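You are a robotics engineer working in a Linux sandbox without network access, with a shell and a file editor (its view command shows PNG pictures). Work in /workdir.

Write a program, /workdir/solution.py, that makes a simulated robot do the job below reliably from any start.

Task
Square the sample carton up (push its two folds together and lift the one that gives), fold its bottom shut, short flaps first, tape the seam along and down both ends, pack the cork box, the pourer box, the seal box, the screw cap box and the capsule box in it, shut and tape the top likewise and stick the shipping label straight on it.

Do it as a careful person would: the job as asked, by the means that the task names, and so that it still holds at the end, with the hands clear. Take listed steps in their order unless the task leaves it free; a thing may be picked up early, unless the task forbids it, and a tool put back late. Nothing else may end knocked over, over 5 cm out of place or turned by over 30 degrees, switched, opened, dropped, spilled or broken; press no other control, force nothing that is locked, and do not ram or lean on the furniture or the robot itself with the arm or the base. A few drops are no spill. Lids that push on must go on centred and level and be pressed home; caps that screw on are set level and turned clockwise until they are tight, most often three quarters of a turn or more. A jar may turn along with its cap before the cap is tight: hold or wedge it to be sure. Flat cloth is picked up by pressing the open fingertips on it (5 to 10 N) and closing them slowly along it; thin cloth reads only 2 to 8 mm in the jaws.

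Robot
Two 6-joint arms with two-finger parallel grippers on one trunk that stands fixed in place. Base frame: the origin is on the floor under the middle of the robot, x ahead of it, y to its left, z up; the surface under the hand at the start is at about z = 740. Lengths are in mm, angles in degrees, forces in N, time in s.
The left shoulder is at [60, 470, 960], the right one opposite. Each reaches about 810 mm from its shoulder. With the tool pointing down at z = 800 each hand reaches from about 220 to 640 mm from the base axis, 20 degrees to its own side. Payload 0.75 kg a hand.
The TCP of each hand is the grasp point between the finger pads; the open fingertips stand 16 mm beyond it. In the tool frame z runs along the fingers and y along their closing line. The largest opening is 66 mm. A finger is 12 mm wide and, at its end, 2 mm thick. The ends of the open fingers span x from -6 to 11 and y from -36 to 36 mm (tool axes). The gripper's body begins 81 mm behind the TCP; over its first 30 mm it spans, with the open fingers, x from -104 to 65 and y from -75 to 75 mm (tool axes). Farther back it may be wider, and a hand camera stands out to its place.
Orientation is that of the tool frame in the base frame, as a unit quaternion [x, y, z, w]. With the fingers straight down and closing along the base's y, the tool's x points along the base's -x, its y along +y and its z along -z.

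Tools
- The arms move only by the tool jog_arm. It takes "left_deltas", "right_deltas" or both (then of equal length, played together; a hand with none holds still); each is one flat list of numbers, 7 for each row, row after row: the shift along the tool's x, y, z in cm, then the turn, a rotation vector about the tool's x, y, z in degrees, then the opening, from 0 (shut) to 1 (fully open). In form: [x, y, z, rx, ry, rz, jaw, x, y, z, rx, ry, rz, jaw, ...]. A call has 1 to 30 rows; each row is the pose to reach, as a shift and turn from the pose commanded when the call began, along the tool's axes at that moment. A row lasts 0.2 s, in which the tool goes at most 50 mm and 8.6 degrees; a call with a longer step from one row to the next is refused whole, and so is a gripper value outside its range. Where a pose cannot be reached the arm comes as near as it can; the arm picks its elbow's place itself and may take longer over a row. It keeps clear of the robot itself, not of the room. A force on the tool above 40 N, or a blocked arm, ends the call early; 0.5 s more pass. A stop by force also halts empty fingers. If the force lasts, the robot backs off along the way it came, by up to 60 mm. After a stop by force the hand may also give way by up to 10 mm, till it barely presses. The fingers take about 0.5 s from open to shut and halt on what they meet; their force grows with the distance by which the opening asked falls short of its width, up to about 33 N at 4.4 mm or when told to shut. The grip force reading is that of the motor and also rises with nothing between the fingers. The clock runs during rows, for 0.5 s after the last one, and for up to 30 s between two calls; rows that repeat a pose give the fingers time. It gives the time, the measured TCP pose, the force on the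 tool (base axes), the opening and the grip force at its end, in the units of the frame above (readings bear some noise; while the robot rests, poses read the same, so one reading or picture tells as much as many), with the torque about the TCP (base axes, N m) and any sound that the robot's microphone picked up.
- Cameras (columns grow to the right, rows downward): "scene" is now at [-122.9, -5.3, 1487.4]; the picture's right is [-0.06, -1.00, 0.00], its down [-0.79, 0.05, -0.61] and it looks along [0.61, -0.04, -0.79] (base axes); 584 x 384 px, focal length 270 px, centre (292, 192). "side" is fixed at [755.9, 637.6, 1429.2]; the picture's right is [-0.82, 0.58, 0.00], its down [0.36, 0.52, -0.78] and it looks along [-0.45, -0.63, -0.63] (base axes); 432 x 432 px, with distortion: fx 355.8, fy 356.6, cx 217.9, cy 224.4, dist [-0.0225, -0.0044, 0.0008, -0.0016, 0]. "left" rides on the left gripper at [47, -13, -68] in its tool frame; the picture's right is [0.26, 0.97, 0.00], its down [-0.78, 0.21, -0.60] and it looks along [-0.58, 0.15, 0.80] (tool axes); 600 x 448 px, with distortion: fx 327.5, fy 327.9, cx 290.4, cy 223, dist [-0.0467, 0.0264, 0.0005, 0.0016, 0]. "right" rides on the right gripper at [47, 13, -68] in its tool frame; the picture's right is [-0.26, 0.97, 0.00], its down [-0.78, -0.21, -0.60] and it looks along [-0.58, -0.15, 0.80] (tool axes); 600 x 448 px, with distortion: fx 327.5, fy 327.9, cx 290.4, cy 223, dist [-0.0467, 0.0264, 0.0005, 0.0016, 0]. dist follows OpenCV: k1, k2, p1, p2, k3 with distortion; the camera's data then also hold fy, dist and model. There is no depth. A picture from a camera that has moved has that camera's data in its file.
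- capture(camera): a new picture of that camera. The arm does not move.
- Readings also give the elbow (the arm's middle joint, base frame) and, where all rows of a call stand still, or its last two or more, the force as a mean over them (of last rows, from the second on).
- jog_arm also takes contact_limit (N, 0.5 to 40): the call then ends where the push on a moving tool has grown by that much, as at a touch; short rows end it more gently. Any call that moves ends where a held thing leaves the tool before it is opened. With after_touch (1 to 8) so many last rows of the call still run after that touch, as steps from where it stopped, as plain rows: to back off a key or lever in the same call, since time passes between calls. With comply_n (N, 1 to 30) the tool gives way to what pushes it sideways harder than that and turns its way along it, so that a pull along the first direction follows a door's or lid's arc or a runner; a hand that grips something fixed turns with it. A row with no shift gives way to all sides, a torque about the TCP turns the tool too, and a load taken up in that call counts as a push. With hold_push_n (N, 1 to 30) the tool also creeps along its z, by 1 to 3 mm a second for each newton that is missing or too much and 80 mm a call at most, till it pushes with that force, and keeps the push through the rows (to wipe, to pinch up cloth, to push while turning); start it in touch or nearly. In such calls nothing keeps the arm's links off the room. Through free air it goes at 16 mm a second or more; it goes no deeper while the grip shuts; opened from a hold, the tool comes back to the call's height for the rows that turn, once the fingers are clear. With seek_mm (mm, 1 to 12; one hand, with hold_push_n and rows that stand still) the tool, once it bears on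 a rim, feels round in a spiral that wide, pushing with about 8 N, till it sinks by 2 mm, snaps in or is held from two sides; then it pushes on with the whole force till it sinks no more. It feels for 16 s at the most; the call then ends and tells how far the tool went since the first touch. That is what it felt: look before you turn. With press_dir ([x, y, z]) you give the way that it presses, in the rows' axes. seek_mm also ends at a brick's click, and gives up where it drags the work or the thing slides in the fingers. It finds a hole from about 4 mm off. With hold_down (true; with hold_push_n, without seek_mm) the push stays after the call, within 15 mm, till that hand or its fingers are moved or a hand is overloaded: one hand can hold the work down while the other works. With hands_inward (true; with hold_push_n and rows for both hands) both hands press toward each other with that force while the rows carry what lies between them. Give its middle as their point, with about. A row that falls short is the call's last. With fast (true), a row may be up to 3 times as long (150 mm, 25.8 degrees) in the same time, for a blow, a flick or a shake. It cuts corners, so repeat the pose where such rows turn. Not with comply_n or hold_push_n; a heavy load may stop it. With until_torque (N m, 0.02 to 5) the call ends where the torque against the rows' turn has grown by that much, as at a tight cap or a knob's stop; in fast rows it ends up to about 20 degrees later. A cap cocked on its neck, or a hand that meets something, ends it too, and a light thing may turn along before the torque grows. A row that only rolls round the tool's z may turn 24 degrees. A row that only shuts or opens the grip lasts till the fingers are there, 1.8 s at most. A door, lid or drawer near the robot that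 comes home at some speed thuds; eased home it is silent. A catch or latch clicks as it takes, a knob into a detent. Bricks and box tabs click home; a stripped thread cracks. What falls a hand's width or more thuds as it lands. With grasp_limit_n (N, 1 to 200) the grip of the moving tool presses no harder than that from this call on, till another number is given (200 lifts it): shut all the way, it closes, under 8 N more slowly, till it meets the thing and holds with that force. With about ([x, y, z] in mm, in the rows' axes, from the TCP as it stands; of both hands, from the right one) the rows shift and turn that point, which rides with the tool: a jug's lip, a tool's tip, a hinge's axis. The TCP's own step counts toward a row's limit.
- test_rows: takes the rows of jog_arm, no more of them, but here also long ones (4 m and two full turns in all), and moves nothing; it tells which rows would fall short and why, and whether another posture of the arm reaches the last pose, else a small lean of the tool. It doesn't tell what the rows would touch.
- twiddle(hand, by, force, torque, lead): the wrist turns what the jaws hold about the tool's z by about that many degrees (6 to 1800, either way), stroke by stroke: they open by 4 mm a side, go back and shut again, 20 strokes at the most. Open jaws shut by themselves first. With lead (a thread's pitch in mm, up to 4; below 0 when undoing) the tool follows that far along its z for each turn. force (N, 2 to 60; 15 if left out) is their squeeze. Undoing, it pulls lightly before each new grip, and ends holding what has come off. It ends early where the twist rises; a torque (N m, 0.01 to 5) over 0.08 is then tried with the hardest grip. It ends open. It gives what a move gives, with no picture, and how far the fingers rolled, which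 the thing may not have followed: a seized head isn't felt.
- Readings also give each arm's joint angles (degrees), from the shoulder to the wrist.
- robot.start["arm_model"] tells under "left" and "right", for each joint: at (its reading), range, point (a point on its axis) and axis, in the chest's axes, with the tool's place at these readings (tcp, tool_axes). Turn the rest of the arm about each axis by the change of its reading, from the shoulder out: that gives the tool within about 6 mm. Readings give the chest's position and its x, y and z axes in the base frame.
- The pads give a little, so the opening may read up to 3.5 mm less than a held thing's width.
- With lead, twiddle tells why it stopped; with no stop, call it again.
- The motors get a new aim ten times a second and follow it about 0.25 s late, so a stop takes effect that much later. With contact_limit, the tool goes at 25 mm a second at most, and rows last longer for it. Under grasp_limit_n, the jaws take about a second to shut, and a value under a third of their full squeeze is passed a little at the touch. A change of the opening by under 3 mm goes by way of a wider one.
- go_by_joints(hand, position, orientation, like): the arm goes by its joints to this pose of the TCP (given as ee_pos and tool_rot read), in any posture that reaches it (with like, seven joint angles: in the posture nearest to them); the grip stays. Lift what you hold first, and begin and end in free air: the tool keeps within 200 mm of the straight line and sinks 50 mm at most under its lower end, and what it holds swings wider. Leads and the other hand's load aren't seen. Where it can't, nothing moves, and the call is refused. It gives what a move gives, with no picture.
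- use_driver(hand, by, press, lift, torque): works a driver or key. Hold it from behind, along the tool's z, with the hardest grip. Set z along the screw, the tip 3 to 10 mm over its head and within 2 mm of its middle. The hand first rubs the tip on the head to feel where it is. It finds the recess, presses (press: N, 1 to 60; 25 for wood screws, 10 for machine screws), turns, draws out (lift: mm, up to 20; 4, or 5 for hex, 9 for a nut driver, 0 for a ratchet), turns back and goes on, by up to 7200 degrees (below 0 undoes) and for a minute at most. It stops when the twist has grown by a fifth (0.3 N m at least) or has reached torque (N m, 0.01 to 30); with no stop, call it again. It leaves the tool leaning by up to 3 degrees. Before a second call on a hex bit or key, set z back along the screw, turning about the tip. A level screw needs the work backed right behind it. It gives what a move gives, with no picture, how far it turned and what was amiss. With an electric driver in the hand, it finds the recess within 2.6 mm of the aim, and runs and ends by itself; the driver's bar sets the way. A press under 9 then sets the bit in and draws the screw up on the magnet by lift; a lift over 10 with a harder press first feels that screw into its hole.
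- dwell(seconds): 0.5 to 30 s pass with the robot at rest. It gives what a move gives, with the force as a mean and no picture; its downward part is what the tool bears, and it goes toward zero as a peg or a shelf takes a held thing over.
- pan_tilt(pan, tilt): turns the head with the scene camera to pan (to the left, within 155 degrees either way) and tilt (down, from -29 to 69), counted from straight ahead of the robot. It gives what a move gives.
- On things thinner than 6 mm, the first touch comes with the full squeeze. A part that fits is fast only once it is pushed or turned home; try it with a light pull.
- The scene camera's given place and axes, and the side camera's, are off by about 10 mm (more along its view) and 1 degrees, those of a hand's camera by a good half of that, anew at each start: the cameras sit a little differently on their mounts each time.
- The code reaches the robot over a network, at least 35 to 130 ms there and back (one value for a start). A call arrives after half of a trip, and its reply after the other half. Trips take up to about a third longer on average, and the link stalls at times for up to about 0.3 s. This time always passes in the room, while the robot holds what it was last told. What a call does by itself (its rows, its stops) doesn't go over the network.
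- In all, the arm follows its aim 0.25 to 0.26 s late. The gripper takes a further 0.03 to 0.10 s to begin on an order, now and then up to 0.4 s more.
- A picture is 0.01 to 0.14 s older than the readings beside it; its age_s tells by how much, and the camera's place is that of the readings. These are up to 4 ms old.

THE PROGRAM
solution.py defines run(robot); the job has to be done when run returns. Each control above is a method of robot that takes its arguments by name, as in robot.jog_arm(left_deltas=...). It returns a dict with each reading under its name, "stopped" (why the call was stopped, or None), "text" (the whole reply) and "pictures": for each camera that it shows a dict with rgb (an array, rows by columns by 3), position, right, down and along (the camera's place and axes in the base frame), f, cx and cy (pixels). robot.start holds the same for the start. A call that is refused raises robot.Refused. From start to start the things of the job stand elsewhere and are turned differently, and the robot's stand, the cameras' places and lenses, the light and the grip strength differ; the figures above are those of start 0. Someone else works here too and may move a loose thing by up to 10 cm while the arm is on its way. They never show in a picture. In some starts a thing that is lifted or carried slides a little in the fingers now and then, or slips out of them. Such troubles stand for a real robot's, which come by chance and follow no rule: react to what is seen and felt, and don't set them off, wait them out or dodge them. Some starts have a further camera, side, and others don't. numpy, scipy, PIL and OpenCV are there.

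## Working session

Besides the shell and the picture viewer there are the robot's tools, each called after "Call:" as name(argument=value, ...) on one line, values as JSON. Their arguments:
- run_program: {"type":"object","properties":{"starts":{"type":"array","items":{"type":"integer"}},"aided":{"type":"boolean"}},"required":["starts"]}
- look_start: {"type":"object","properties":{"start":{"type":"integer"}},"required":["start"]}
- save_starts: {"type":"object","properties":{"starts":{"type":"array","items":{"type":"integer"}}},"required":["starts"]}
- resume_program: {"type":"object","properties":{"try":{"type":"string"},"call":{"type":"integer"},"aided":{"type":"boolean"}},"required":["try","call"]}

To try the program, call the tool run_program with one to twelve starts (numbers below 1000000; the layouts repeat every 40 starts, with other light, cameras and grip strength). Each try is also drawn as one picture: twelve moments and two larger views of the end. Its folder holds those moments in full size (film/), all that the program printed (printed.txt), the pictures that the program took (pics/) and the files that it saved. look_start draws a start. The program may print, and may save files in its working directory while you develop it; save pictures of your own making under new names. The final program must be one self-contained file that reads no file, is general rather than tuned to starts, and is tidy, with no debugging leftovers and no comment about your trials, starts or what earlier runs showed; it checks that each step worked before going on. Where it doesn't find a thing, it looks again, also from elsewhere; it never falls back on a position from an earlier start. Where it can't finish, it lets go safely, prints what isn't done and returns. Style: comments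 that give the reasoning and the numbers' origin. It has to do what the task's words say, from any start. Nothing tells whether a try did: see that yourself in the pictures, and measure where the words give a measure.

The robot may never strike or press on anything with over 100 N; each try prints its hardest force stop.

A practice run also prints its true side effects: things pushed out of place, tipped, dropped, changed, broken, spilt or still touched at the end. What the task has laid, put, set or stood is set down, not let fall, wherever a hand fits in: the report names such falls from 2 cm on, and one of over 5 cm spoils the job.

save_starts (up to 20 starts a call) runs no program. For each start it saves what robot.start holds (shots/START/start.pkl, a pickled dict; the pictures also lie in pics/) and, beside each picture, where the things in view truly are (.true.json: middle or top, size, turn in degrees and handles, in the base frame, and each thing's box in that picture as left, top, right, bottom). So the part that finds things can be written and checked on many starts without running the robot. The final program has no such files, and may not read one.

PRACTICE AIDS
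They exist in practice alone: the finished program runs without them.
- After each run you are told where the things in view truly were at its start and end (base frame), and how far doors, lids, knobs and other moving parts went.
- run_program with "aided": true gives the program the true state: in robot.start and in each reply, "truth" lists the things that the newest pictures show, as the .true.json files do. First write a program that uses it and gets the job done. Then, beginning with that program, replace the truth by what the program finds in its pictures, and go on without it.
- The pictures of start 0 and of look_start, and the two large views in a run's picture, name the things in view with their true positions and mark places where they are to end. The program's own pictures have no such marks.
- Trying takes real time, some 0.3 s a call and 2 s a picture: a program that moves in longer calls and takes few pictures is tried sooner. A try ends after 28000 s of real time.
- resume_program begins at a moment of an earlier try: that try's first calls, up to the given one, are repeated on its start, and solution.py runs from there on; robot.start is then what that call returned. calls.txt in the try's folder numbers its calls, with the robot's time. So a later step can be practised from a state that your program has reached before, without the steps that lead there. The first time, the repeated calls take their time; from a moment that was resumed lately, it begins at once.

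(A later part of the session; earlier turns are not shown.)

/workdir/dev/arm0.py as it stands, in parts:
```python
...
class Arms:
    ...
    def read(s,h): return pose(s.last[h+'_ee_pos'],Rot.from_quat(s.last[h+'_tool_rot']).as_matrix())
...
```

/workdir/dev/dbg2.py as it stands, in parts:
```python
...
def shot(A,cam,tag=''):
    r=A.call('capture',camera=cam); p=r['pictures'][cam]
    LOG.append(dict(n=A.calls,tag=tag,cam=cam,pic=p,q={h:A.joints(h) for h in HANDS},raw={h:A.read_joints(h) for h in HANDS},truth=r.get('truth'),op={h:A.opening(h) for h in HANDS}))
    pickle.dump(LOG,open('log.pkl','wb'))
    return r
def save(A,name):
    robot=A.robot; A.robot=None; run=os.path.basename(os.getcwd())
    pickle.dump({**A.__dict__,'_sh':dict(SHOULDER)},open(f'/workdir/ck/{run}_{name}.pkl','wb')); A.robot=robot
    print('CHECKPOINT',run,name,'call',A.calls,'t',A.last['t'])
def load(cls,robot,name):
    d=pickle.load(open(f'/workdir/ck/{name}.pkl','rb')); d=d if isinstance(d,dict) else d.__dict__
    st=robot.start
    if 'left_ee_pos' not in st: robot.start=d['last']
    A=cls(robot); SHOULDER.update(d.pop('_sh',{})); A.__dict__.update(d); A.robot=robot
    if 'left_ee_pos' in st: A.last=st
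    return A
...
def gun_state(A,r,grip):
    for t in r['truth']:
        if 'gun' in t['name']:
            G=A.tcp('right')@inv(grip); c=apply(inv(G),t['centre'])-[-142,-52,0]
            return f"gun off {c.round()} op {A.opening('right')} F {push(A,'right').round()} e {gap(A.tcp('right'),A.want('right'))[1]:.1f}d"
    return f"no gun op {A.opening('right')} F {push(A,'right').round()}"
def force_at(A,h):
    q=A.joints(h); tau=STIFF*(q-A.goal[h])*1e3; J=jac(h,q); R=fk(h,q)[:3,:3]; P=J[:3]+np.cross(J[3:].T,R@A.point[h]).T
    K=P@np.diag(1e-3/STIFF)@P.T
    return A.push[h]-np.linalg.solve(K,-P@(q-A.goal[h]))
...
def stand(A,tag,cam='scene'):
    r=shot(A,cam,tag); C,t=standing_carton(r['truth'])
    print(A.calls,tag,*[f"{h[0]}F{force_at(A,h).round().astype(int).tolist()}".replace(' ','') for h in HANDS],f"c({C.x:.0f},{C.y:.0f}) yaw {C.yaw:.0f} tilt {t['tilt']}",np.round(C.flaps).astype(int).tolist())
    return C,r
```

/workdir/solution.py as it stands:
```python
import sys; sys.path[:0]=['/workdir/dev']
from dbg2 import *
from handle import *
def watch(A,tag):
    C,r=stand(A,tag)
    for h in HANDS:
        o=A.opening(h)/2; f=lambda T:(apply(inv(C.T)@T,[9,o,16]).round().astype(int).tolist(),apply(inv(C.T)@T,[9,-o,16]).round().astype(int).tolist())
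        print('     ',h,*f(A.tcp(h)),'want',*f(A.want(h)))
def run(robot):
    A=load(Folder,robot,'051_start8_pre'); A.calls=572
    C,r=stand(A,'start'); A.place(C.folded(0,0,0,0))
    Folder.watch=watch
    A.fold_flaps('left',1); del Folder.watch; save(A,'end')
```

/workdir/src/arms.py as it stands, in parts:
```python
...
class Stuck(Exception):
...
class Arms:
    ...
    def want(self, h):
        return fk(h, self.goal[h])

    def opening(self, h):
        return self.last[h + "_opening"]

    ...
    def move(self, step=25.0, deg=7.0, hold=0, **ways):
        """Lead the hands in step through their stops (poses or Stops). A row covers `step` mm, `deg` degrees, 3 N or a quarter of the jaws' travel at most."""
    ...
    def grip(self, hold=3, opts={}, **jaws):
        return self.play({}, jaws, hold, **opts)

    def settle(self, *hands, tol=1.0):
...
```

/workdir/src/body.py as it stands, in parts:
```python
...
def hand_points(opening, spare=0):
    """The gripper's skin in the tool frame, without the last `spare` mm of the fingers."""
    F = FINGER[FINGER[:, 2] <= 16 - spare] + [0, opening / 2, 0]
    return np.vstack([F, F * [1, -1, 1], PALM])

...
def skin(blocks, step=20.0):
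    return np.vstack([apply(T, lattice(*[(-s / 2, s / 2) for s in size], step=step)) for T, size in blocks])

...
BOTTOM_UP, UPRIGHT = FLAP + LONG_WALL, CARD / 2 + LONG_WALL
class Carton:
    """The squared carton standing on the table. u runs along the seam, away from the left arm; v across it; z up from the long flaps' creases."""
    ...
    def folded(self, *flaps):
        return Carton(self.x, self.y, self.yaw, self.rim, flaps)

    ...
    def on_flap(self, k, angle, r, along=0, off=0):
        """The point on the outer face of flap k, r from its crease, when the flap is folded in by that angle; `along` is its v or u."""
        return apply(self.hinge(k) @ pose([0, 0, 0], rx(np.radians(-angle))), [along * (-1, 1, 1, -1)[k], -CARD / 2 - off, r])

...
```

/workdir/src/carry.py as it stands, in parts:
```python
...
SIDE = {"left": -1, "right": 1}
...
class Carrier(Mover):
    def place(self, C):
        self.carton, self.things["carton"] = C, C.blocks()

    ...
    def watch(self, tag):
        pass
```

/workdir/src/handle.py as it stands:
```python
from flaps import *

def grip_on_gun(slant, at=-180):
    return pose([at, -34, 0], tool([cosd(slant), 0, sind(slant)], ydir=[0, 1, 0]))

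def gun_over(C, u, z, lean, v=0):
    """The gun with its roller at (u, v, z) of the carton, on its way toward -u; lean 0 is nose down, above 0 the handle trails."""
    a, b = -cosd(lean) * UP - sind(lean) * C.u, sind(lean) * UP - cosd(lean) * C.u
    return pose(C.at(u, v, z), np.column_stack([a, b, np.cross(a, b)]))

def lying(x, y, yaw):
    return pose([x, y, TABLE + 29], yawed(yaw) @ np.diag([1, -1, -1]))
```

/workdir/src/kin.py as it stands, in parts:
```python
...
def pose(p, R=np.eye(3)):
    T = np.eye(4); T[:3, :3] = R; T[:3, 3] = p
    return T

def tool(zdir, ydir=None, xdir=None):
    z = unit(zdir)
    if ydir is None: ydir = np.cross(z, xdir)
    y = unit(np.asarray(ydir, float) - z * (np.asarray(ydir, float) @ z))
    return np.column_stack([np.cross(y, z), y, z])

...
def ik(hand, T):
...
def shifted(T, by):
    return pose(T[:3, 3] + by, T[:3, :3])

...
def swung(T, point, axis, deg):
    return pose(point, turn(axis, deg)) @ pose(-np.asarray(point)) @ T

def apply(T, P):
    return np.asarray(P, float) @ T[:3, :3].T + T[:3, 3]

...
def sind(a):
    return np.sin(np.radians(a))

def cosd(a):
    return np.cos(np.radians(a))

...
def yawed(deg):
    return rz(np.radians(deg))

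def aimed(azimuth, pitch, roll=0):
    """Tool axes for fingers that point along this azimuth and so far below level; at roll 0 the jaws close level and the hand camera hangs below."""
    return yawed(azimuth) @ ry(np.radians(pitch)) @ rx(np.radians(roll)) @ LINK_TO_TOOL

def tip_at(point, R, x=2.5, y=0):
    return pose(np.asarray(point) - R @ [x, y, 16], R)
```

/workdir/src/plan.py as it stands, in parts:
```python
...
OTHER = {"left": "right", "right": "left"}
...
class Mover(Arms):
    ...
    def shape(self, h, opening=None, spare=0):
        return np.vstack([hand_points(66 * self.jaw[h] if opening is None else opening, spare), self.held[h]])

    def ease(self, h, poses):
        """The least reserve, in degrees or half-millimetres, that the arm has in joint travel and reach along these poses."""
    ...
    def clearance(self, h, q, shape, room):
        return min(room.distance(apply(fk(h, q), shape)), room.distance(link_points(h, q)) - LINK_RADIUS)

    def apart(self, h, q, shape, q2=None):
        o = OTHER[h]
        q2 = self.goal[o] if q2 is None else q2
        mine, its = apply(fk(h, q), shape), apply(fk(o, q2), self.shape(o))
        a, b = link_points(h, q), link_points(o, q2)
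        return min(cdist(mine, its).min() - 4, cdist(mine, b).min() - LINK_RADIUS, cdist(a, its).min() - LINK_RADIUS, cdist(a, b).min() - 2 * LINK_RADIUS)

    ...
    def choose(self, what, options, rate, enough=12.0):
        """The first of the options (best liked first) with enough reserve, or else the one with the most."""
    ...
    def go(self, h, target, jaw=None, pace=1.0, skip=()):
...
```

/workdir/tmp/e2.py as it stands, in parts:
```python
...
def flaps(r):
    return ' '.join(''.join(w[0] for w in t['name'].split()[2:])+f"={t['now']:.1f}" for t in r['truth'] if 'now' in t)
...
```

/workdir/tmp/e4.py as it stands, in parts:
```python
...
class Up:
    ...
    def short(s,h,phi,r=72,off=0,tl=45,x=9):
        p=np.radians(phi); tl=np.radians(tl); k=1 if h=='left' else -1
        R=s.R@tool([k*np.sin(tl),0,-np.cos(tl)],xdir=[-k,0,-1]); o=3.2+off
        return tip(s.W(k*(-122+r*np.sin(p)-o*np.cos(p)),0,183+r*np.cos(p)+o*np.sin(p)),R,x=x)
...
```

Call:
resume_program(try="051_start8", call=572, aided=true)

```text
start 8: the program crashed; ended at 848 s after 22 calls; force stops 0; side effects: sample carton left top is still touched; sample carton back top is still touched; sample carton right top is still touched; sample carton front top is still touched; picture: runs/053_start8/film.png
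truly, at the start (base frame, mm): sample carton middle [445.0, -165.0, 742.0], turned -90.0 degrees; cork box middle [326.0, 32.0, 759.0], turned -162.0 degrees; sample carton inside top [400.0, -165.0, 828.0], turned -90.0 degrees; pourer box middle [420.0, 50.0, 760.0], turned -93.0 degrees; seal box middle [342.0, 160.0, 757.0], turned -141.0 degrees; screw cap box middle [372.0, 253.0, 758.0], turned -11.0 degrees; capsule box middle [498.0, 204.0, 760.0], turned -21.0 degrees; shipping label middle [605.0, 60.0, 815.0], turned -90.0 degrees; sample carton left bottom flap middle [355.0, -130.0, 749.0], turned to 0.0 degrees (shut 90.0, open 0.0); sample carton front bottom flap middle [351.0, -165.0, 742.0], turned to 0.0 degrees (shut 90.0, open 0.0); sample carton left wall middle [445.0, -130.0, 749.0], turned to 2.0 degrees (shut 90.0, open 0.0); sample carton left top flap middle [535.0, -130.0, 749.0], turned to 0.0 degrees (shut 90.0, open 0.0); sample carton back bottom flap middle [351.0, -335.0, 752.0], turned to 0.0 degrees (shut 90.0, open 0.0); sample carton front top flap middle [539.0, -165.0, 742.0], turned to 0.0 degrees (shut 90.0, open 0.0); sample carton back wall middle [445.0, -335.0, 752.0], turned to 178.0 degrees (shut 90.0, open 0.0); sample carton right bottom flap middle [355.0, -370.0, 745.0], turned to -0.0 degrees (shut 90.0, open 0.0)
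truly, at the end (base frame, mm): sample carton middle [457.0, -76.0, 791.0], turned -31.0 degrees; cork box middle [451.0, -185.0, 786.0], turned 149.0 degrees; pourer box middle [460.0, -174.0, 823.0], turned -31.0 degrees; seal box middle [381.0, -94.0, 774.0], turned -32.0 degrees; shipping label middle [605.0, 60.0, 815.0], turned -90.0 degrees; sample carton front top flap middle [466.0, -62.0, 883.0], turned to 6.3 degrees (shut 90.0, open 0.0); sample carton back top flap middle [373.0, -213.0, 923.0], turned to -17.6 degrees (shut 90.0, open 0.0); sample carton left top flap middle [351.0, -96.0, 864.0], turned to 79.2 degrees (shut 90.0, open 0.0); sample carton back wall middle [369.0, -220.0, 831.0], turned to 89.9 degrees (shut 90.0, open 0.0); sample carton right top flap middle [490.0, -178.0, 871.0], turned to 69.5 degrees (shut 90.0, open 0.0); sample carton left wall middle [309.0, -85.0, 811.0], turned to 90.1 degrees (shut 90.0, open 0.0); sample carton left bottom flap middle [340.0, -117.0, 765.0], turned to 89.7 degrees (shut 90.0, open 0.0); sample carton right wall middle [517.0, -212.0, 811.0], turned to 90.1 degrees (shut 90.0, open 0.0); sample carton right bottom flap middle [474.0, -198.0, 765.0], turned to 89.7 degrees (shut 90.0, open 0.0); label feeder middle [631.0, 60.0, 777.0], turned -90.0 degrees; red tape gun middle [480.0, -609.0, 769.0], turned 14.0 degrees
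truly, parts that move: sample carton left bottom flap turns from 90 (shut) to 0 (open) degrees: 0 at the start, 0 to 89.7 on the way, 89.7 at the end; sample carton front bottom flap turns from 90 (shut) to 0 (open) degrees: 0 at the start, 0 to 89.7 on the way, 89.7 at the end; sample carton left wall turns from 90 (shut) to 0 (open) degrees: 2 at the start, 2 to 90.1 on the way, 90.1 at the end; sample carton left top flap turns from 90 (shut) to 0 (open) degrees: 0 at the start, -1.4 to 100 on the way, 79.2 at the end; sample carton back bottom flap turns from 90 (shut) to 0 (open) degrees: 0 at the start, 0 to 89.8 on the way, 89.8 at the end; sample carton front top flap turns from 90 (shut) to 0 (open) degrees: 0 at the start, -1.3 to 26.4 on the way, 6.3 at the end; sample carton back wall turns from 90 (shut) to 0 (open) degrees: 178 at the start, 89.9 to 178 on the way, 89.9 at the end; sample carton right bottom flap turns from 90 (shut) to 0 (open) degrees: -0 at the start, -0 to 89.7 on the way, 89.7 at the end
62) yaw -46 tilt 90 [-1, 0, 1, 0]
  plan fold the flaps (1, 0) 21.4
  plan fold the flaps (-1, 0) 18.1
580 down lF[-6,8,0] rF[1,1,-4] c(374,-165) yaw -48 tilt 90 [100, 99, 1, -1]
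      left [-80, 95, -11] [-77, 29, -10] want [-76, 95, -11] [-74, 29, -11]
      right [72, -112, -13] [70, -46, -11] want [73, -115, -11] [70, -49, -11]
582 clamp lF[-5,7,0] rF[1,0,-4] c(377,-161) yaw -46 tilt 90 [100, 98, 1, -1]
      left [-76, 93, -12] [-75, 27, -10] want [-72, 93, -11] [-72, 27, -11]
      right [70, -88, -12] [70, -85, -12] want [69, -91, -11] [69, -88, -11]
584 rolled lF[-5,7,0] rF[1,0,-4] c(377,-161) yaw -46 tilt 90 [91, 98, 1, 18]
      left [-75, 86, 32] [-72, 30, -1] want [-72, 80, 28] [-72, 28, -11]
      right [70, -88, -12] [70, -85, -12] want [69, -91, -11] [69, -88, -11]
586 drawn lF[-4,8,1] rF[1,0,-4] c(377,-161) yaw -46 tilt 90 [90, 98, 1, 26]
      left [-74, 77, 26] [-72, 36, 0] want [-72, 66, 17] [-72, 27, -11]
      right [70, -88, -12] [70, -85, -12] want [69, -91, -11] [69, -88, -11]
588 50 lF[4,1,-3] rF[1,0,-4] c(374,-161) yaw -45 tilt 90 [85, 98, 1, 24]
      left [-66, 74, 30] [-65, 13, 4] want [-69, 46, 37] [-70, -14, 10]
      right [71, -88, -12] [71, -85, -12] want [70, -90, -11] [70, -87, -11]
590 90 lF[4,8,2] rF[1,0,-4] c(375,-162) yaw -44 tilt 90 [85, 98, 1, 26]
      left [-55, 79, 21] [-54, 13, 17] want [-70, 33, 2] [-72, -33, 2]
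      right [68, -89, -12] [68, -86, -12] want [66, -91, -11] [67, -88, -11]
593 swap lF[-1,18,-1] rF[1,-8,2] c(383,-161) yaw -38 tilt 90 [78, 99, 0, 4]
      left [-56, 89, 12] [-56, 85, 12] want [-71, 36, 2] [-72, 33, 2]
      right [58, -146, -12] [66, -85, -12] want [47, -132, -11] [56, -71, -11]
call 594 stopped in row 20 (left hand): the arm was blocked; the commanded pose is now the measured one []
Traceback (most recent call last):
  File "solution.py", line 13, in run
    A.fold_flaps('left',1); del Folder.watch; save(A,'end')
    ~~~~~~~~~~~~^^^^^^^^^^
  File "/workdir/src/flaps.py", line 57, in fold_flaps
    self.lead("a long flap", **{second: plan[second]["long"][:7]}, step=8)
    ~~~~~~~~~^^^^^^^^^^^^^^^^^^^^^^^^^^^^^^^^^^^^^^^^^^^^^^^^^^^^^^^^^^^^^
  File "/workdir/src/flaps.py", line 64, in lead
    raise Stuck(f"{what} does not give")
arms.Stuck: a long flap does not give
```

```bash
cd /workdir
cat > src/flaps.py <<'E'
from pack import *

FINGER_U = 79.0
FINGER_PITCH = 37.0

def fingers_inward(C, h, over):
    return aimed(C.yaw + 90 + 90 * SIDE[h], FINGER_PITCH, 180 * over)

def on_short_flap(C, h, side, over, angle, off=0):
    """Jaws astride the long flap on this side, the inner fingertip on the short flap at this hand's end."""
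    r = np.interp(angle, [0, 90], [62, LENGTH / 2 - FINGER_U])
    T = tip_at(C.on_flap(SIDE[h] > 0, angle, r, side * WIDTH / 2, off), fingers_inward(C, h, over), x=np.interp(angle, [20, 50], [9, -4] if over else [-4, 9]))
    return Stop(T, (-SIDE[h] * cosd(angle) * C.u - sind(angle) * UP) * angle / 45, 1.0)

def clamping(C, h, side, over, angle):
    return swung(on_short_flap(C, h, side, over, 90).pose, C.at(0, side * WIDTH / 2, 0), C.u, side * angle)

def on_long_flap(C, h, side, over, angle, r=55, off=0, jaw=1.0, press=0):
    """The outer fingertip on the long flap."""
    R = fingers_inward(C, h, over)
    T = tip_at(C.on_flap(2 + (side > 0), angle, r, SIDE[h] * FINGER_U, off), R, x=-4 if over else 9, y=33 * jaw * np.sign(side * C.v @ R[:, 1]))
    return Stop(T, (-side * cosd(angle) * C.v - sind(angle) * UP) * (press or np.interp(angle, [0, 15, 90], [0, 0.7, 2.5])) * (off == 0), jaw)

def flap_way(C, h, side, over, clamps):
    at = (C, h, side, over)
    start = 22 if clamps else 0
    return dict(short=[on_short_flap(*at, 0, 35)] + [on_short_flap(*at, a) for a in np.linspace(0, 90 if clamps else 99, 10)],
                turn=[Stop(clamping(*at, a)) for a in (16, 32, 48) if clamps],
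                long=[on_long_flap(*at, start, 28, 24), on_long_flap(*at, start, 55, 12)] + [on_long_flap(*at, a) for a in np.linspace(start, 90, 8)])

class Folder(Packer):
    def fold_flaps(self, first="left", side=1):
        C, room, style, way, second = self.carton, self.room(["carton"]), {}, {}, OTHER[first]
        for h, s in ((first, side), (second, -side)):
            rate = lambda o, floor: self.rate(h, [stop.pose for part in flap_way(C, h, *o, h == first).values() for stop in part], hand_points(66), room, floor)
            style[h] = self.choose("fold the flaps", ((s, 0), (s, 1)), rate)
            way[h] = flap_way(C, h, *style[h], h == first)
            self.go(h, way[h]["short"][0].pose, jaw=1.0)
        self.settle(*HANDS, tol=2)
        self.lead("a short flap", **{h: way[h]["short"] for h in HANDS}, step=7)
        self.watch("down")
        self.settle(*HANDS, tol=1.2)
        self.watch("settled")
        self.lead("a long flap", **{first: Stop(jaw=0.0)}, hold=2)
        self.watch("clamp")
        self.lead("a long flap", **{first: way[first]["turn"]}, deg=5)
        self.watch("turned")
        self.trim[second] = np.zeros(6)
        self.lead("a long flap", **{second: way[second]["long"][:6]}, step=9)
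        self.watch("40")
        self.lead("a long flap", **{second: way[second]["long"][6:] + [on_long_flap(C, second, *style[second], 90, jaw=0.0, press=8)]}, step=7)
        self.watch("90")
        self.lead("a long flap", **{first: [clamping(C, first, *style[first], 22), Stop(push=FREE, jaw=1.0)]}, hold=1)
        self.watch("open")
        self.trim[first] = np.zeros(6)
        self.lead("a long flap", **{first: way[first]["long"][:5]}, step=9)
        self.watch("40")
        self.lead("a long flap", **{first: way[first]["long"][5:] + [on_long_flap(C, first, *style[first], 90, press=10)]}, step=7)
        self.watch("90")
        self.lead("a long flap", **{second: [Stop(push=FREE), shifted(self.want(second), 50 * UP + 40 * SIDE[second] * C.u)]}, step=20)
        self.watch("off")
        self.place(C.folded(90, 90, 90, 90))

    def lead(self, what, **kw):
        if self.move(**kw):
            raise Stuck(f"{what} does not give")
E
cat > tmp/s1.py <<'E'
import sys; sys.path[:0]=['/workdir/dev']
from dbg2 import *
from handle import *
class R: start=pickle.load(open('/workdir/shots/8/start.pkl','rb'))
A=Folder(R); room=A.room()
for x,y,yaw in [(360,-100,-83),(370,-160,-45),(380,-140,-45),(370,-160,-40),(380,-170,-48),(390,-160,-45),(360,-170,-45)]:
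    for rim in (UPRIGHT,BOTTOM_UP):
        C=Carton(x,y,yaw,rim); out=[]
        for h in HANDS:
            for first in (1,0):
                out.append(f"{h[0]}{'C' if first else 'S'} "+' '.join('%4.0f'%A.rate(h,[st.pose for p in flap_way(C,h,s,o,first).values() for st in p],hand_points(66),room) for s in (-1,1) for o in (0,1)))
        print(x,y,yaw,int(rim),' | '.join(out))
E
python3 tmp/s1.py
```

```text
360 -100 -83 102 lC   14   14  -53  -56 | lS   14   14   21   22 | rC   25   25  -56   36 | rS   25   25   36   35
360 -100 -83 187 lC   14   14  -52  -58 | lS   13   13   24   23 | rC   37   36  -56   40 | rS   36   35   45   45
370 -160 -45 102 lC  -57  -57   11   11 | lS   13  -23   11   11 | rC   12   12  -73  -73 | rS   25   25  -73  -73
370 -160 -45 187 lC  -57  -57   13   13 | lS   23   23   13   12 | rC    4    4  -74  -74 | rS   15   15  -74  -74
380 -140 -45 102 lC  -57  -55    9    9 | lS   17  -15    9    9 | rC   11   11  -74  -74 | rS   24   23  -74  -74
380 -140 -45 187 lC  -56  -56   11   10 | lS   21   20   10   10 | rC    3    3  -75  -75 | rS   15   15  -75  -75
370 -160 -40 102 lC  -58  -63   17   11 | lS   11  -23   17   11 | rC    8    8  -75  -75 | rS   20   20  -75  -75
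370 -160 -40 187 lC  -58  -64   19   19 | lS   16   18   19   19 | rC   -1   -0  -76  -76 | rS   10   10  -76  -76
380 -170 -48 102 lC  -59  -58    6    7 | lS   15  -10    6    7 | rC   13   13  -72  -72 | rS   26   26  -72  -72
380 -170 -48 187 lC  -58  -58   11   10 | lS   20   19   10    9 | rC    5    5  -74  -74 | rS   16   16  -74  -74
390 -160 -45 102 lC  -59  -58    9    9 | lS   17  -10    9    9 | rC    9    9  -74  -75 | rS   22   22  -74  -75
390 -160 -45 187 lC  -58  -58   12   12 | lS   22   22   12   11 | rC    1    1  -76  -76 | rS   12   13  -76  -76
360 -170 -45 102 lC  -58  -58   12   12 | lS    6  -23   12   12 | rC   14   14  -71  -71 | rS   25   25  -71  -71
360 -170 -45 187 lC  -58  -58   15   15 | lS   23   24   14   14 | rC    5    6  -73  -73 | rS   15   15  -73  -73
```

Call:
resume_program(try="051_start8", call=572, aided=true)

```text
start 8: the program ran to its end; ended at 860 s after 27 calls; force stops 0; side effects: sample carton back top is still touched; sample carton front top is still touched; picture: runs/054_start8/film.png
truly, at the start (base frame, mm): sample carton middle [445.0, -165.0, 742.0], turned -90.0 degrees; cork box middle [326.0, 32.0, 759.0], turned -162.0 degrees; sample carton inside top [400.0, -165.0, 828.0], turned -90.0 degrees; pourer box middle [420.0, 50.0, 760.0], turned -93.0 degrees; seal box middle [342.0, 160.0, 757.0], turned -141.0 degrees; screw cap box middle [372.0, 253.0, 758.0], turned -11.0 degrees; capsule box middle [498.0, 204.0, 760.0], turned -21.0 degrees; shipping label middle [605.0, 60.0, 815.0], turned -90.0 degrees; sample carton left bottom flap middle [355.0, -130.0, 749.0], turned to 0.0 degrees (shut 90.0, open 0.0); sample carton front bottom flap middle [351.0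, -165.0, 742.0], turned to 0.0 degrees (shut 90.0, open 0.0); sample carton left wall middle [445.0, -130.0, 749.0], turned to 2.0 degrees (shut 90.0, open 0.0); sample carton left top flap middle [535.0, -130.0, 749.0], turned to 0.0 degrees (shut 90.0, open 0.0); sample carton back bottom flap middle [351.0, -335.0, 752.0], turned to 0.0 degrees (shut 90.0, open 0.0); sample carton front top flap middle [539.0, -165.0, 742.0], turned to 0.0 degrees (shut 90.0, open 0.0); sample carton back wall middle [445.0, -335.0, 752.0], turned to 178.0 degrees (shut 90.0, open 0.0); sample carton right bottom flap middle [355.0, -370.0, 745.0], turned to -0.0 degrees (shut 90.0, open 0.0)
truly, at the end (base frame, mm): sample carton middle [443.0, -97.0, 792.0], turned -42.0 degrees; pourer box middle [423.0, -199.0, 805.0], turned -42.0 degrees; seal box middle [369.0, -95.0, 764.0], turned -42.0 degrees; shipping label middle [605.0, 60.0, 815.0], turned -90.0 degrees; sample carton left top flap middle [327.0, -108.0, 839.0], turned to 90.0 degrees (shut 90.0, open 0.0); sample carton left wall middle [294.0, -80.0, 792.0], turned to 89.6 degrees (shut 90.0, open 0.0); sample carton right top flap middle [443.0, -214.0, 839.0], turned to 90.0 degrees (shut 90.0, open 0.0); sample carton front top flap middle [414.0, -129.0, 843.0], turned to 90.3 degrees (shut 90.0, open 0.0); sample carton back top flap middle [356.0, -194.0, 843.0], turned to 90.3 degrees (shut 90.0, open 0.0); sample carton left bottom flap middle [327.0, -108.0, 745.0], turned to 89.7 degrees (shut 90.0, open 0.0); sample carton right wall middle [475.0, -243.0, 792.0], turned to 89.6 degrees (shut 90.0, open 0.0); sample carton back wall middle [327.0, -226.0, 792.0], turned to 90.4 degrees (shut 90.0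, open 0.0); red tape gun middle [480.0, -609.0, 769.0], turned 14.0 degrees; label feeder middle [631.0, 60.0, 777.0], turned -90.0 degrees; leaflet middle [809.0, -270.0, 873.0], turned -90.0 degrees
truly, parts that move: sample carton left bottom flap turns from 90 (shut) to 0 (open) degrees: 0 at the start, 0 to 89.7 on the way, 89.7 at the end; sample carton front bottom flap turns from 90 (shut) to 0 (open) degrees: 0 at the start, 0 to 89.9 on the way, 89.9 at the end; sample carton left wall turns from 90 (shut) to 0 (open) degrees: 2 at the start, 2 to 89.6 on the way, 89.6 at the end; sample carton left top flap turns from 90 (shut) to 0 (open) degrees: 0 at the start, -1.4 to 99.7 on the way, 90 at the end; sample carton back bottom flap turns from 90 (shut) to 0 (open) degrees: 0 at the start, 0 to 89.9 on the way, 89.9 at the end; sample carton front top flap turns from 90 (shut) to 0 (open) degrees: 0 at the start, -1.3 to 90.3 on the way, 90.3 at the end; sample carton back wall turns from 90 (shut) to 0 (open) degrees: 178 at the start, 90.4 to 178 on the way, 90.4 at the end; sample carton right bottom flap turns from 90 (shut) to 0 (open) degrees: -0 at the start, -0 to 89.7 on the way, 89.7 at the end
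573 start lF[1,-1,-1] rF[0,0,0] c(374,-162) yaw -46 tilt 90 [-1, 0, 1, 0]
  plan fold the flaps (1, 1) 10.7
  plan fold the flaps (-1, 0) 24.7
579 down lF[1,-1,-1] rF[0,1,-3] c(374,-162) yaw -46 tilt 90 [82, 98, 1, -1]
      left [-68, 54, 15] [-69, 120, 14] want [-71, 53, 8] [-71, 119, 8]
      right [79, -118, -10] [78, -52, -9] want [79, -120, -9] [79, -54, -9]
583 settled lF[0,0,-3] rF[0,0,-2] c(374,-162) yaw -46 tilt 90 [93, 99, 1, -1]
      left [-72, 54, 6] [-72, 120, 6] want [-71, 53, 8] [-71, 119, 8]
      right [78, -119, -9] [78, -53, -9] want [79, -120, -9] [79, -54, -9]
585 clamp lF[0,1,-3] rF[0,0,-2] c(374,-163) yaw -46 tilt 90 [92, 99, 1, -1]
      left [-74, 86, 4] [-74, 89, 4] want [-72, 86, 8] [-72, 89, 8]
      right [78, -118, -9] [78, -52, -9] want [79, -119, -9] [79, -53, -9]
587 turned lF[-3,3,0] rF[0,0,-2] c(372,-163) yaw -47 tilt 91 [100, 99, 1, 37]
      left [-73, 79, 9] [-74, 81, 11] want [-72, 80, 5] [-72, 82, 7]
      right [81, -115, -8] [80, -50, -8] want [82, -116, -9] [81, -50, -9]
589 40 lF[-3,3,0] rF[2,-2,1] c(377,-163) yaw -45 tilt 90 [87, 86, 37, 40]
      left [-75, 79, 8] [-75, 82, 11] want [-73, 79, 5] [-73, 81, 7]
      right [81, -59, 46] [84, 7, 45] want [75, -56, 44] [76, 10, 44]
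591 90 lF[-1,2,0] rF[2,0,-8] c(385,-161) yaw -42 tilt 90 [90, 90, 90, 40]
      left [-73, 78, 10] [-73, 80, 12] want [-73, 76, 5] [-73, 78, 7]
      right [74, -41, 1] [74, -41, 1] want [69, -45, 2] [69, -45, 2]
593 open lF[0,1,2] rF[2,0,-8] c(385,-161) yaw -42 tilt 90 [98, 90, 90, 20]
      left [-73, 52, 2] [-69, 113, 26] want [-75, 50, -4] [-71, 110, 20]
      right [74, -41, 1] [74, -41, 1] want [69, -45, 2] [69, -45, 2]
595 40 lF[0,0,1] rF[2,0,-8] c(385,-161) yaw -42 tilt 90 [90, 90, 90, 34]
      left [-76, -11, 59] [-71, 55, 60] want [-80, -18, 53] [-75, 48, 53]
      right [75, -41, 1] [75, -41, 1] want [69, -45, 2] [69, -45, 2]
597 90 lF[2,-2,-12] rF[2,0,-8] c(385,-161) yaw -42 tilt 90 [90, 90, 90, 90]
      left [-79, -33, 10] [-74, 33, 10] want [-81, -38, 12] [-77, 28, 12]
      right [74, -42, 1] [74, -42, 1] want [69, -45, 2] [69, -45, 2]
599 off lF[3,-3,-12] rF[0,0,-1] c(385,-161) yaw -42 tilt 90 [90, 90, 90, 90]
      left [-79, -34, 10] [-74, 32, 11] want [-81, -38, 12] [-77, 28, 12]
      right [108, -49, 50] [108, -49, 50] want [109, -48, 52] [109, -48, 52]
CHECKPOINT 054_start8 end call 599 t 859.5
```

```bash
cd /workdir
cat runs/036_start8/solution.py; grep -n "grip_on_gun" runs/03[5-6]_start8/solution.py | head
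cat > src/handle.py <<'E'
from flaps import *

def grip_on_gun(slant, at=-180, aside=0):
    return pose([at, -34 + aside, 0], tool([cosd(slant), 0, sind(slant)], ydir=[0, 1, 0]))

GUN_TAKEN, GUN_HUNG, GUN_WEIGHT = grip_on_gun(52, -182), grip_on_gun(36.5, -193, 5), 3.0

def gun_over(C, u, z, lean, v=0):
    """The gun with its roller at (u, v, z) of the carton, on its way toward -u; lean 0 is nose down, above 0 the handle trails."""
    a, b = -cosd(lean) * UP - sind(lean) * C.u, sind(lean) * UP - cosd(lean) * C.u
    return pose(C.at(u, v, z), np.column_stack([a, b, np.cross(a, b)]))

def lying(x, y, yaw):
    return pose([x, y, TABLE + 29], yawed(yaw) @ np.diag([1, -1, -1]))

# The roller's way: u, z, lean, and the push along u and upward.
TAPE_WAY = dict(
    near=[(165, -52, 52, 0, 0)],
    start=[(137, -55, 52, 0, 0), (137, -55, 52, -8, -3)],
    up=[(137, -8, 52, -8, -3)],
    over=[(137, -8, 52, 0, 0), (141, 8, 42, 0, 0), (130, 22, 20, 0, 0), (112, 22, 0, 0, 0), (110, 15, 0, 0, 0), (110, 15, 0, 0, -8)],
    half=[(5, 15, 0, 0, -8)],
    rest=[(-30, 15, -10, 0, -8), (-118, 15, -20, 0, -8)],
    round=[(-118, 15, -20, 0, 0), (-122, 21, -35, 0, 0), (-138, 14, -55, 0, 0), (-143, -8, -70, 0, 0), (-137, -12, -70, 0, 0), (-137, -12, -70, 8, -2)],
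    down=[(-137, -68, -70, 8, -1)],
    cut=[(-137, -68, -70, 0, 0), (-146, -68, -38, 0, 0), (-200, -68, -38, 0, 0), (-235, -35, -38, 0, 0)])

def steadying(C, u, azimuth, pitch, roll):
    return tip_at(C.at(u, 62, CARD / 2), aimed(C.yaw + azimuth, pitch, roll))

class Taper(Folder):
    def take_gun(self, G):
        h, T = "right", G @ GUN_TAKEN
        self.go(h, shifted(T, 60 * UP), jaw=0.8)
        self.settle(h, tol=1.5)
        self.lead("the way to the gun", right=T, step=12)
        self.grip(right=0.0, hold=4)
        del self.things["gun"]
        self.hang_gun(GUN_HUNG)
        self.lead("the gun", right=shifted(T, 110 * UP), step=12)

    def hang_gun(self, g):
        self.gun, self.held["right"] = g, apply(inv(g), skin(GUN, 30))
        self.load["right"], self.point["right"] = (GUN_WEIGHT, apply(inv(g), [-110, -50, 0])), inv(g)[:3, 3]

    def roll(self, part):
        C = self.carton
        self.lead("the tape", right=[Stop(gun_over(C, u, z, lean) @ self.gun, along * C.u + up * UP) for u, z, lean, along, up in TAPE_WAY[part]], step=8, deg=5)
        self.watch(part)
E
cat > tmp/s2.py <<'E'
import sys; sys.path[:0]=['/workdir/dev']
from dbg2 import *
from handle import *
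class R: start=pickle.load(open('/workdir/shots/8/start.pkl','rb'))
A=Taper(R); room=A.room(); A.hang_gun(GUN_HUNG); sh=A.shape('right',22)
for x,y,yaw in [(370,-160,-45),(385,-161,-42),(370,-140,-45),(370,-160,-50),(390,-180,-45)]:
  for rim in (UPRIGHT,BOTTOM_UP):
    C=Carton(x,y,yaw,rim); out=[]
    for k,w in TAPE_WAY.items():
        P=[gun_over(C,u,z,l)@A.gun for u,z,l,_,_ in w]
        out.append(f"{k} {A.ease('right',P):.0f}/{min(A.clearance('right',ik('right',T),sh,room) if ik('right',T) is not None else -99 for T in P):.0f}")
    print(x,y,yaw,int(rim),*out)
for rim in (UPRIGHT,BOTTOM_UP):
    C=Carton(378,-160,-44,rim); qs=[ik('right',gun_over(C,u,z,l)@A.gun) for k in ('half','rest','round','down','cut') for u,z,l,_,_ in TAPE_WAY[k]]
    A.jaw['right']=.33; res=[]
    for o in product((-70,-40,-10,20),(0,-20,-40,-60),(30,45,60),(0,180)):
        T=steadying(C,*o); q=ik('left',T)
        if q is None: continue
        res.append((min(A.ease('left',[T]),min(A.apart('left',q,hand_points(0),q2) for q2 in qs)),A.ease('left',[T]),o))
    print(sorted(res)[::-1][:12])
E
python3 tmp/s2.py
```

```text
import sys; sys.path[:0]=['/workdir/dev']
from dbg2 import *
from handle import *
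TL={"left":50,"right":35}
def run(robot):
    A=load(Mover,robot,'033_start8_end'); A.calls=269; A.resync("left")
    C,r=state(A,'start'); true_things(A,r['truth']); A.things['carton']=C.blocks()
    g1=pose([-62-142,14-52,0],tool([cosd(51),0,sind(51)],ydir=[0,-1,0])); G=lying(474,-606,10)@pose([142,52,0])
    A.held['right']=apply(inv(g1),skin(GUN,30))
    A.go('right',shifted(G@g1,[0,0,70]),pace=.7); A.move(right=shifted(G@g1,[0,0,3]),step=10)
    A.load['right']=None; A.held['right']=np.zeros((0,3)); A.grip(right=1.); A.move(right=backed(A.want('right'),70))
    C,r=state(A,'gun down'); print([t for t in r['truth'] if 'gun' in t['name']])
    for h in HANDS: A.go(h,clasp(h,middle(C),TL[h],0,-30),jaw=1.)
    A.move(**{h:clasp(h,middle(C),TL[h],0,8) for h in HANDS},step=10); state(A,'clasp')
    C2=C.placed(370,-150,-45); Ms=[shifted(middle(C),15*UP)]+[shifted(blend(middle(C),middle(C2),f),15*UP) for f in np.linspace(0,1,8)[1:]]+[middle(C2)]
    A.move(**{h:[clasp(h,M,TL[h],0,8) for M in Ms] for h in HANDS},step=12,deg=4); state(A,'carried')
    A.move(**{h:clasp(h,middle(C2),TL[h],0,-30) for h in HANDS},step=10); C,r=state(A,'free'); A.things['carton']=C.blocks()
    A.go('left',tip_at(C.at(-40,62,30),aimed(-85,45)),jaw=0.)
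    A.load['left']=(-10,np.array([0,0,16.])); A.move(left=tip_at(C.at(-40,62,3),aimed(-85,45),x=9),step=8); C,r=state(A,'held')
    t=[t for t in r['truth'] if 'gun' in t['name']]; G=lying(*t[0]['centre'][:2],t[0]['yaw'])@pose([142,52,0]) if t else G
    A.things['gun']=[(G@T,s) for T,s in GUN]
    g=grip_on_gun(52,-182); A.go('right',shifted(G@g,[0,0,60]),jaw=.8); shot(A,'right')
    A.move(right=G@g,step=10); A.grip(right=0.,hold=5); r=shot(A,'right'); print(gun_state(A,r,g))
    save(A,'grip')
    A.load['right']=(3,apply(inv(g),[-110,-50,0]))
    for z in (25,50,90):
        A.move(right=shifted(G@g,[0,0,z]),step=10); r=shot(A,'scene'); print(z,gun_state(A,r,g),[t['tilt'] for t in r['truth'] if 'gun' in t['name']])
    shot(A,'side'); shot(A,'right'); save(A,'end')
runs/035_start8/solution.py:21:    g=grip_on_gun(52,-182); A.go('right',shifted(G@g,[0,0,60]),jaw=.8); shot(A,'right')
runs/036_start8/solution.py:22:    g=grip_on_gun(52,-182); A.go('right',shifted(G@g,[0,0,60]),jaw=.8); shot(A,'right')
370 -160 -45 102 near 12/0 start 20/-3 up 25/44 over 25/44 half 39/84 rest 42/81 round 10/34 down 9/-22 cut 9/-22
370 -160 -45 187 near 5/46 start 21/53 up 13/55 over 13/55 half 56/84 rest 51/81 round 4/44 down 12/42 cut -2/42
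385 -161 -42 102 near -10/0 start 5/-3 up 3/40 over 3/40 half 41/84 rest 41/82 round 20/34 down 14/-22 cut 14/-22
385 -161 -42 187 near -71/-99 start -1/42 up -8/43 over -8/43 half 56/84 rest 55/82 round 19/48 down 23/48 cut 12/48
370 -140 -45 102 near 14/0 start 21/-3 up 25/44 over 25/44 half 40/84 rest 43/80 round -3/31 down -0/-22 cut -0/-22
370 -140 -45 187 near 7/47 start 22/54 up 15/56 over 15/56 half 56/84 rest 42/80 round -9/36 down -1/35 cut -14/35
370 -160 -50 102 near 23/0 start 26/-3 up 31/44 over 31/44 half 39/84 rest 45/80 round -11/25 down -8/-22 cut -8/-22
370 -160 -50 187 near 26/55 start 34/60 up 33/63 over 33/63 half 55/84 rest 41/80 round -71/-99 down -8/30 cut -71/-99
390 -180 -45 102 near -4/0 start 12/-3 up 9/44 over 9/44 half 40/84 rest 41/82 round 20/34 down 14/-22 cut 14/-22
390 -180 -45 187 near -10/36 start 6/46 up -1/48 over -1/48 half 56/84 rest 54/82 round 19/52 down 23/48 cut 12/48
[(25.30507104005765, 25.30507104005765, (-70, -60, 45, 180)), (23.956169015968868, 23.956169015968868, (-70, -60, 30, 0)), (23.664653620754702, 23.664653620754702, (-70, -60, 30, 180)), (18.952980286582033, 18.952980286582033, (-40, -60, 45, 180)), (18.55545659082574, 18.55545659082574, (-40, -60, 30, 0)), (18.327860117433424, 18.327860117433424, (-40, -60, 30, 180)), (15.898183641214716, 15.898183641214716, (20, -40, 30, 0)), (15.868735425551554, 15.868735425551554, (20, -40, 30, 180)), (15.400722014060808, 17.482226982858567, (-40, -60, 45, 0)), (14.322603943298333, 21.580934702522175, (-10, -40, 30, 180)), (13.248553602797184, 25.26415717777811, (-70, -60, 45, 0)), (12.540328447499732, 21.7104213759797, (-10, -40, 30, 0))]
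[(29.980863516282966, 32.32285416399774, (-70, -60, 30, 180)), (29.980863516282874, 32.452750259673195, (-70, -60, 30, 0)), (28.434773012459125, 30.639531455797094, (-70, -60, 45, 180)), (26.403470112265996, 26.403470112265996, (-40, -60, 30, 0)), (26.351388097839976, 26.351388097839976, (-40, -60, 30, 180)), (20.25477464764981, 20.25477464764981, (20, -40, 30, 180)), (18.497550685873723, 18.497550685873723, (20, -40, 30, 0)), (14.322603943298063, 27.530156539103515, (-10, -40, 30, 180)), (13.24855360279713, 28.815832493877753, (-70, -60, 45, 0)), (12.540328447499828, 27.732564679929148, (-10, -40, 30, 0)), (12.297225988047547, 25.90645885734429, (-40, -40, 30, 180)), (11.878577566194181, 25.97662343345501, (-40, -40, 30, 0))]
```

```bash
cd /workdir; python3 - <<'E'
p='src/body.py'; s=open(p).read()
a=s.index("GUN = [")
s=s[:a]+'''GUN = ([(pose([-229, -34, 0]), [132, 22, 28]), (pose([-26, -10, 0]), [60, 36, 56])]
       + [(pose([-103, -61, 0], yawed(a)), [99, 41, 58]) for a in (0, 45, 90, 135)])
'''
open(p,'w').write(s)
p='src/handle.py'; s=open(p).read()
a=s.index("# The roller's way"); b=s.index("def steadying")
s=s[:a]+'''def tape_way(first, second):
    """The roller's way in parts, each stop (u, z, lean, push along u, push upward); first and second are the leans on the two end walls."""
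    return dict(
        near=[(158, -50, first, 0, 0)],
        start=[(137, -55, first, 0, 0), (137, -55, first, -8, -3)],
        up=[(137, -8, first, -8, -3)],
        over=[(137, -8, first, 0, 0), (141, 8, first - 10, 0, 0), (130, 22, 20, 0, 0), (112, 22, 0, 0, 0), (110, 15, 0, 0, 0), (110, 15, 0, 0, -8)],
        half=[(-15, 15, 0, 0, -8)],
        rest=[(-118, 15, -20, 0, -8)],
        round=[(-118, 15, -20, 0, 0), (-122, 21, -35, 0, 0), (-138, 14, -50, 0, 0), (-143, -8, second, 0, 0), (-137, -12, second, 0, 0), (-137, -12, second, 8, -2)],
        down=[(-137, -65, second, 8, -1)],
        cut=[(-137, -65, second, 0, 0), (-146, -65, -38, 0, 0), (-200, -62, -33, 0, 0), (-230, -30, -28, 0, 0)])

'''+s[b:]
open(p,'w').write(s)
E
cat > tmp/s2.py <<'E'
import sys; sys.path[:0]=['/workdir/dev']
from dbg2 import *
from handle import *
class R: start=pickle.load(open('/workdir/shots/8/start.pkl','rb'))
A=Taper(R); room=A.room(); A.hang_gun(GUN_HUNG); sh=A.shape('right',22)
def ev(C,w,ks):
    P=[gun_over(C,u,z,l)@A.gun for k in ks for u,z,l,_,_ in w[k]]; e=A.ease('right',P)
    return f"{e:4.0f}/{min(A.clearance('right',ik('right',T),sh,room) for T in P) if e>-50 else 0:<3.0f}"
for x,y,yaw in [(370,-160,-45),(385,-161,-42),(355,-160,-48),(370,-140,-45),(370,-180,-45),(370,-160,-50),(370,-160,-40),(390,-180,-48),(380,-200,-50),(360,-200,-45)]:
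  for rim in (UPRIGHT,BOTTOM_UP):
    C=Carton(x,y,yaw,rim)
    print(x,y,yaw,int(rim),*[ev(C,tape_way(f,-60),('near','start','up','over')) for f in (58,52,45,38)],'|',*[ev(C,tape_way(50,s),('round','down','cut')) for s in (-55,-60,-65,-72)])
E
python3 tmp/s2.py
```

```text
370 -160 -45 102    6/-2    16/11    25/25    32/27  |   26/24    21/21    15/1      7/-28
370 -160 -45 187    2/41     9/48    17/56    26/63  |   16/59    11/54     7/48     2/40 
385 -161 -42 102  -70/0     -7/11     6/25    19/27  |   30/29    25/21    20/1     13/-28
385 -161 -42 187  -71/0    -13/33    -4/45     5/54  |   28/63    25/59    22/54    18/45 
355 -160 -48 102   18/-2    24/11    31/25    38/27  |   18/17    10/17     3/1     -7/-28
355 -160 -48 187   25/51    31/57    38/63    42/69  |    3/53    -2/48    -6/42   -12/32 
370 -140 -45 102    8/-2    18/11    25/25    33/27  |   18/24    10/21     3/1     -6/-28
370 -140 -45 187    5/42    11/49    19/57    27/63  |    3/54    -1/48    -5/42   -11/33 
370 -180 -45 102    3/-2    13/11    24/25    32/27  |   30/24    25/21    19/1     12/-28
370 -180 -45 187   -0/40     6/47    15/55    24/62  |   28/61    24/58    20/52    15/41 
370 -160 -50 102   18/-2    24/11    31/25    38/27  |   11/29     3/21    -4/1    -13/-28
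370 -160 -50 187   24/51    30/57    37/63    43/68  |   -3/50    -8/44   -13/36   -71/0  
370 -160 -40 102  -15/-2    -5/11     8/25    21/27  |   32/11    27/11    22/1     14/-28
370 -160 -40 187  -71/0    -11/35    -2/46     8/55  |   33/51    31/45    28/35    23/23 
390 -180 -48 102    3/-2    13/11    24/25    31/27  |   27/29    22/21    16/1      8/-28
390 -180 -48 187   -1/39     6/47    14/55    23/62  |   18/59    14/55    10/49     5/41 
380 -200 -50 102   13/-2    20/11    27/25    35/27  |   28/29    23/21    18/1     10/-28
380 -200 -50 187   10/45    17/52    25/59    34/65  |   23/61    18/56    14/51     9/43 
360 -200 -45 102    6/-2    17/11    25/25    33/27  |   33/14    28/14    23/1     15/-28
360 -200 -45 187    3/41    10/49    19/57    29/64  |   30/52    28/52    25/42    22/31 
```

```bash
cd /workdir; python3 - <<'E'
p='src/handle.py'; s=open(p).read()
a=s.index("    def roll(self")
s=s[:a]+'''    def roll(self, way, *parts):
        C = self.carton
        for part in parts:
            self.lead("the tape", right=[Stop(gun_over(C, u, z, lean) @ self.gun, along * C.u + up * UP) for u, z, lean, along, up in way[part]], step=8, deg=5)
            self.watch(part)

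    def steady(self):
        C, over = self.carton, 180 * (self.want("left")[2, 0] > 0)
        T = steadying(C, -70, -55, 37, over)
        self.lead("the flap", left=[Stop(push=FREE), Stop(shifted(self.want("left"), 22 * UP), jaw=0.0), shifted(T, 22 * UP), shifted(T, 3 * UP), Stop(push=-10 * UP)], step=14)

    def tape(self):
        way = tape_way(45, -58)
        self.go("right", gun_over(self.carton, *way["near"][0][:3]) @ self.gun, pace=0.8)
        self.settle("right", tol=1.5)
        self.watch("near")
        self.roll(way, "start", "up", "over", "half")
        self.steady()
        self.watch("steady")
        self.roll(way, "rest", "round", "down", "cut")
'''
open(p,'w').write(s)
E
cat >> dev/dbg2.py <<'E'
def true_gun(A,truth):
    from handle import lying,GUN
    t=[t for t in truth if 'gun' in t['name']][0]; G=lying(*t['centre'][:2],t['yaw'])@pose([142,52,0]); A.things['gun']=[(G@T,s) for T,s in GUN]; return G
def roller(A,tag):
    C,r=stand(A,tag); P=apply(inv(C.T),(A.tcp('right')@inv(A.gun))[:3,3]); W=apply(inv(C.T),(A.want('right')@inv(A.gun))[:3,3])
    print('      roller',P.round(),'want',W.round(),(force_at(A,'right')@C.T[:3,:3]).round(1),gun_state(A,r,A.gun)[:26],A.opening('right'))
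E
cat > solution.py <<'E'
import sys; sys.path[:0]=['/workdir/dev']
from dbg2 import *
from handle import *
def run(robot):
    A=load(Taper,robot,'054_start8_end'); A.calls=599
    C,r=stand(A,'start'); A.place(C.folded(90,90,90,90)); G=true_gun(A,r['truth'])
    A.take_gun(G); shot(A,'right'); save(A,'gun')
    Taper.watch=roller
    A.tape(); del Taper.watch; shot(A,'side'); save(A,'end')
E
```

```text
(no output)
```

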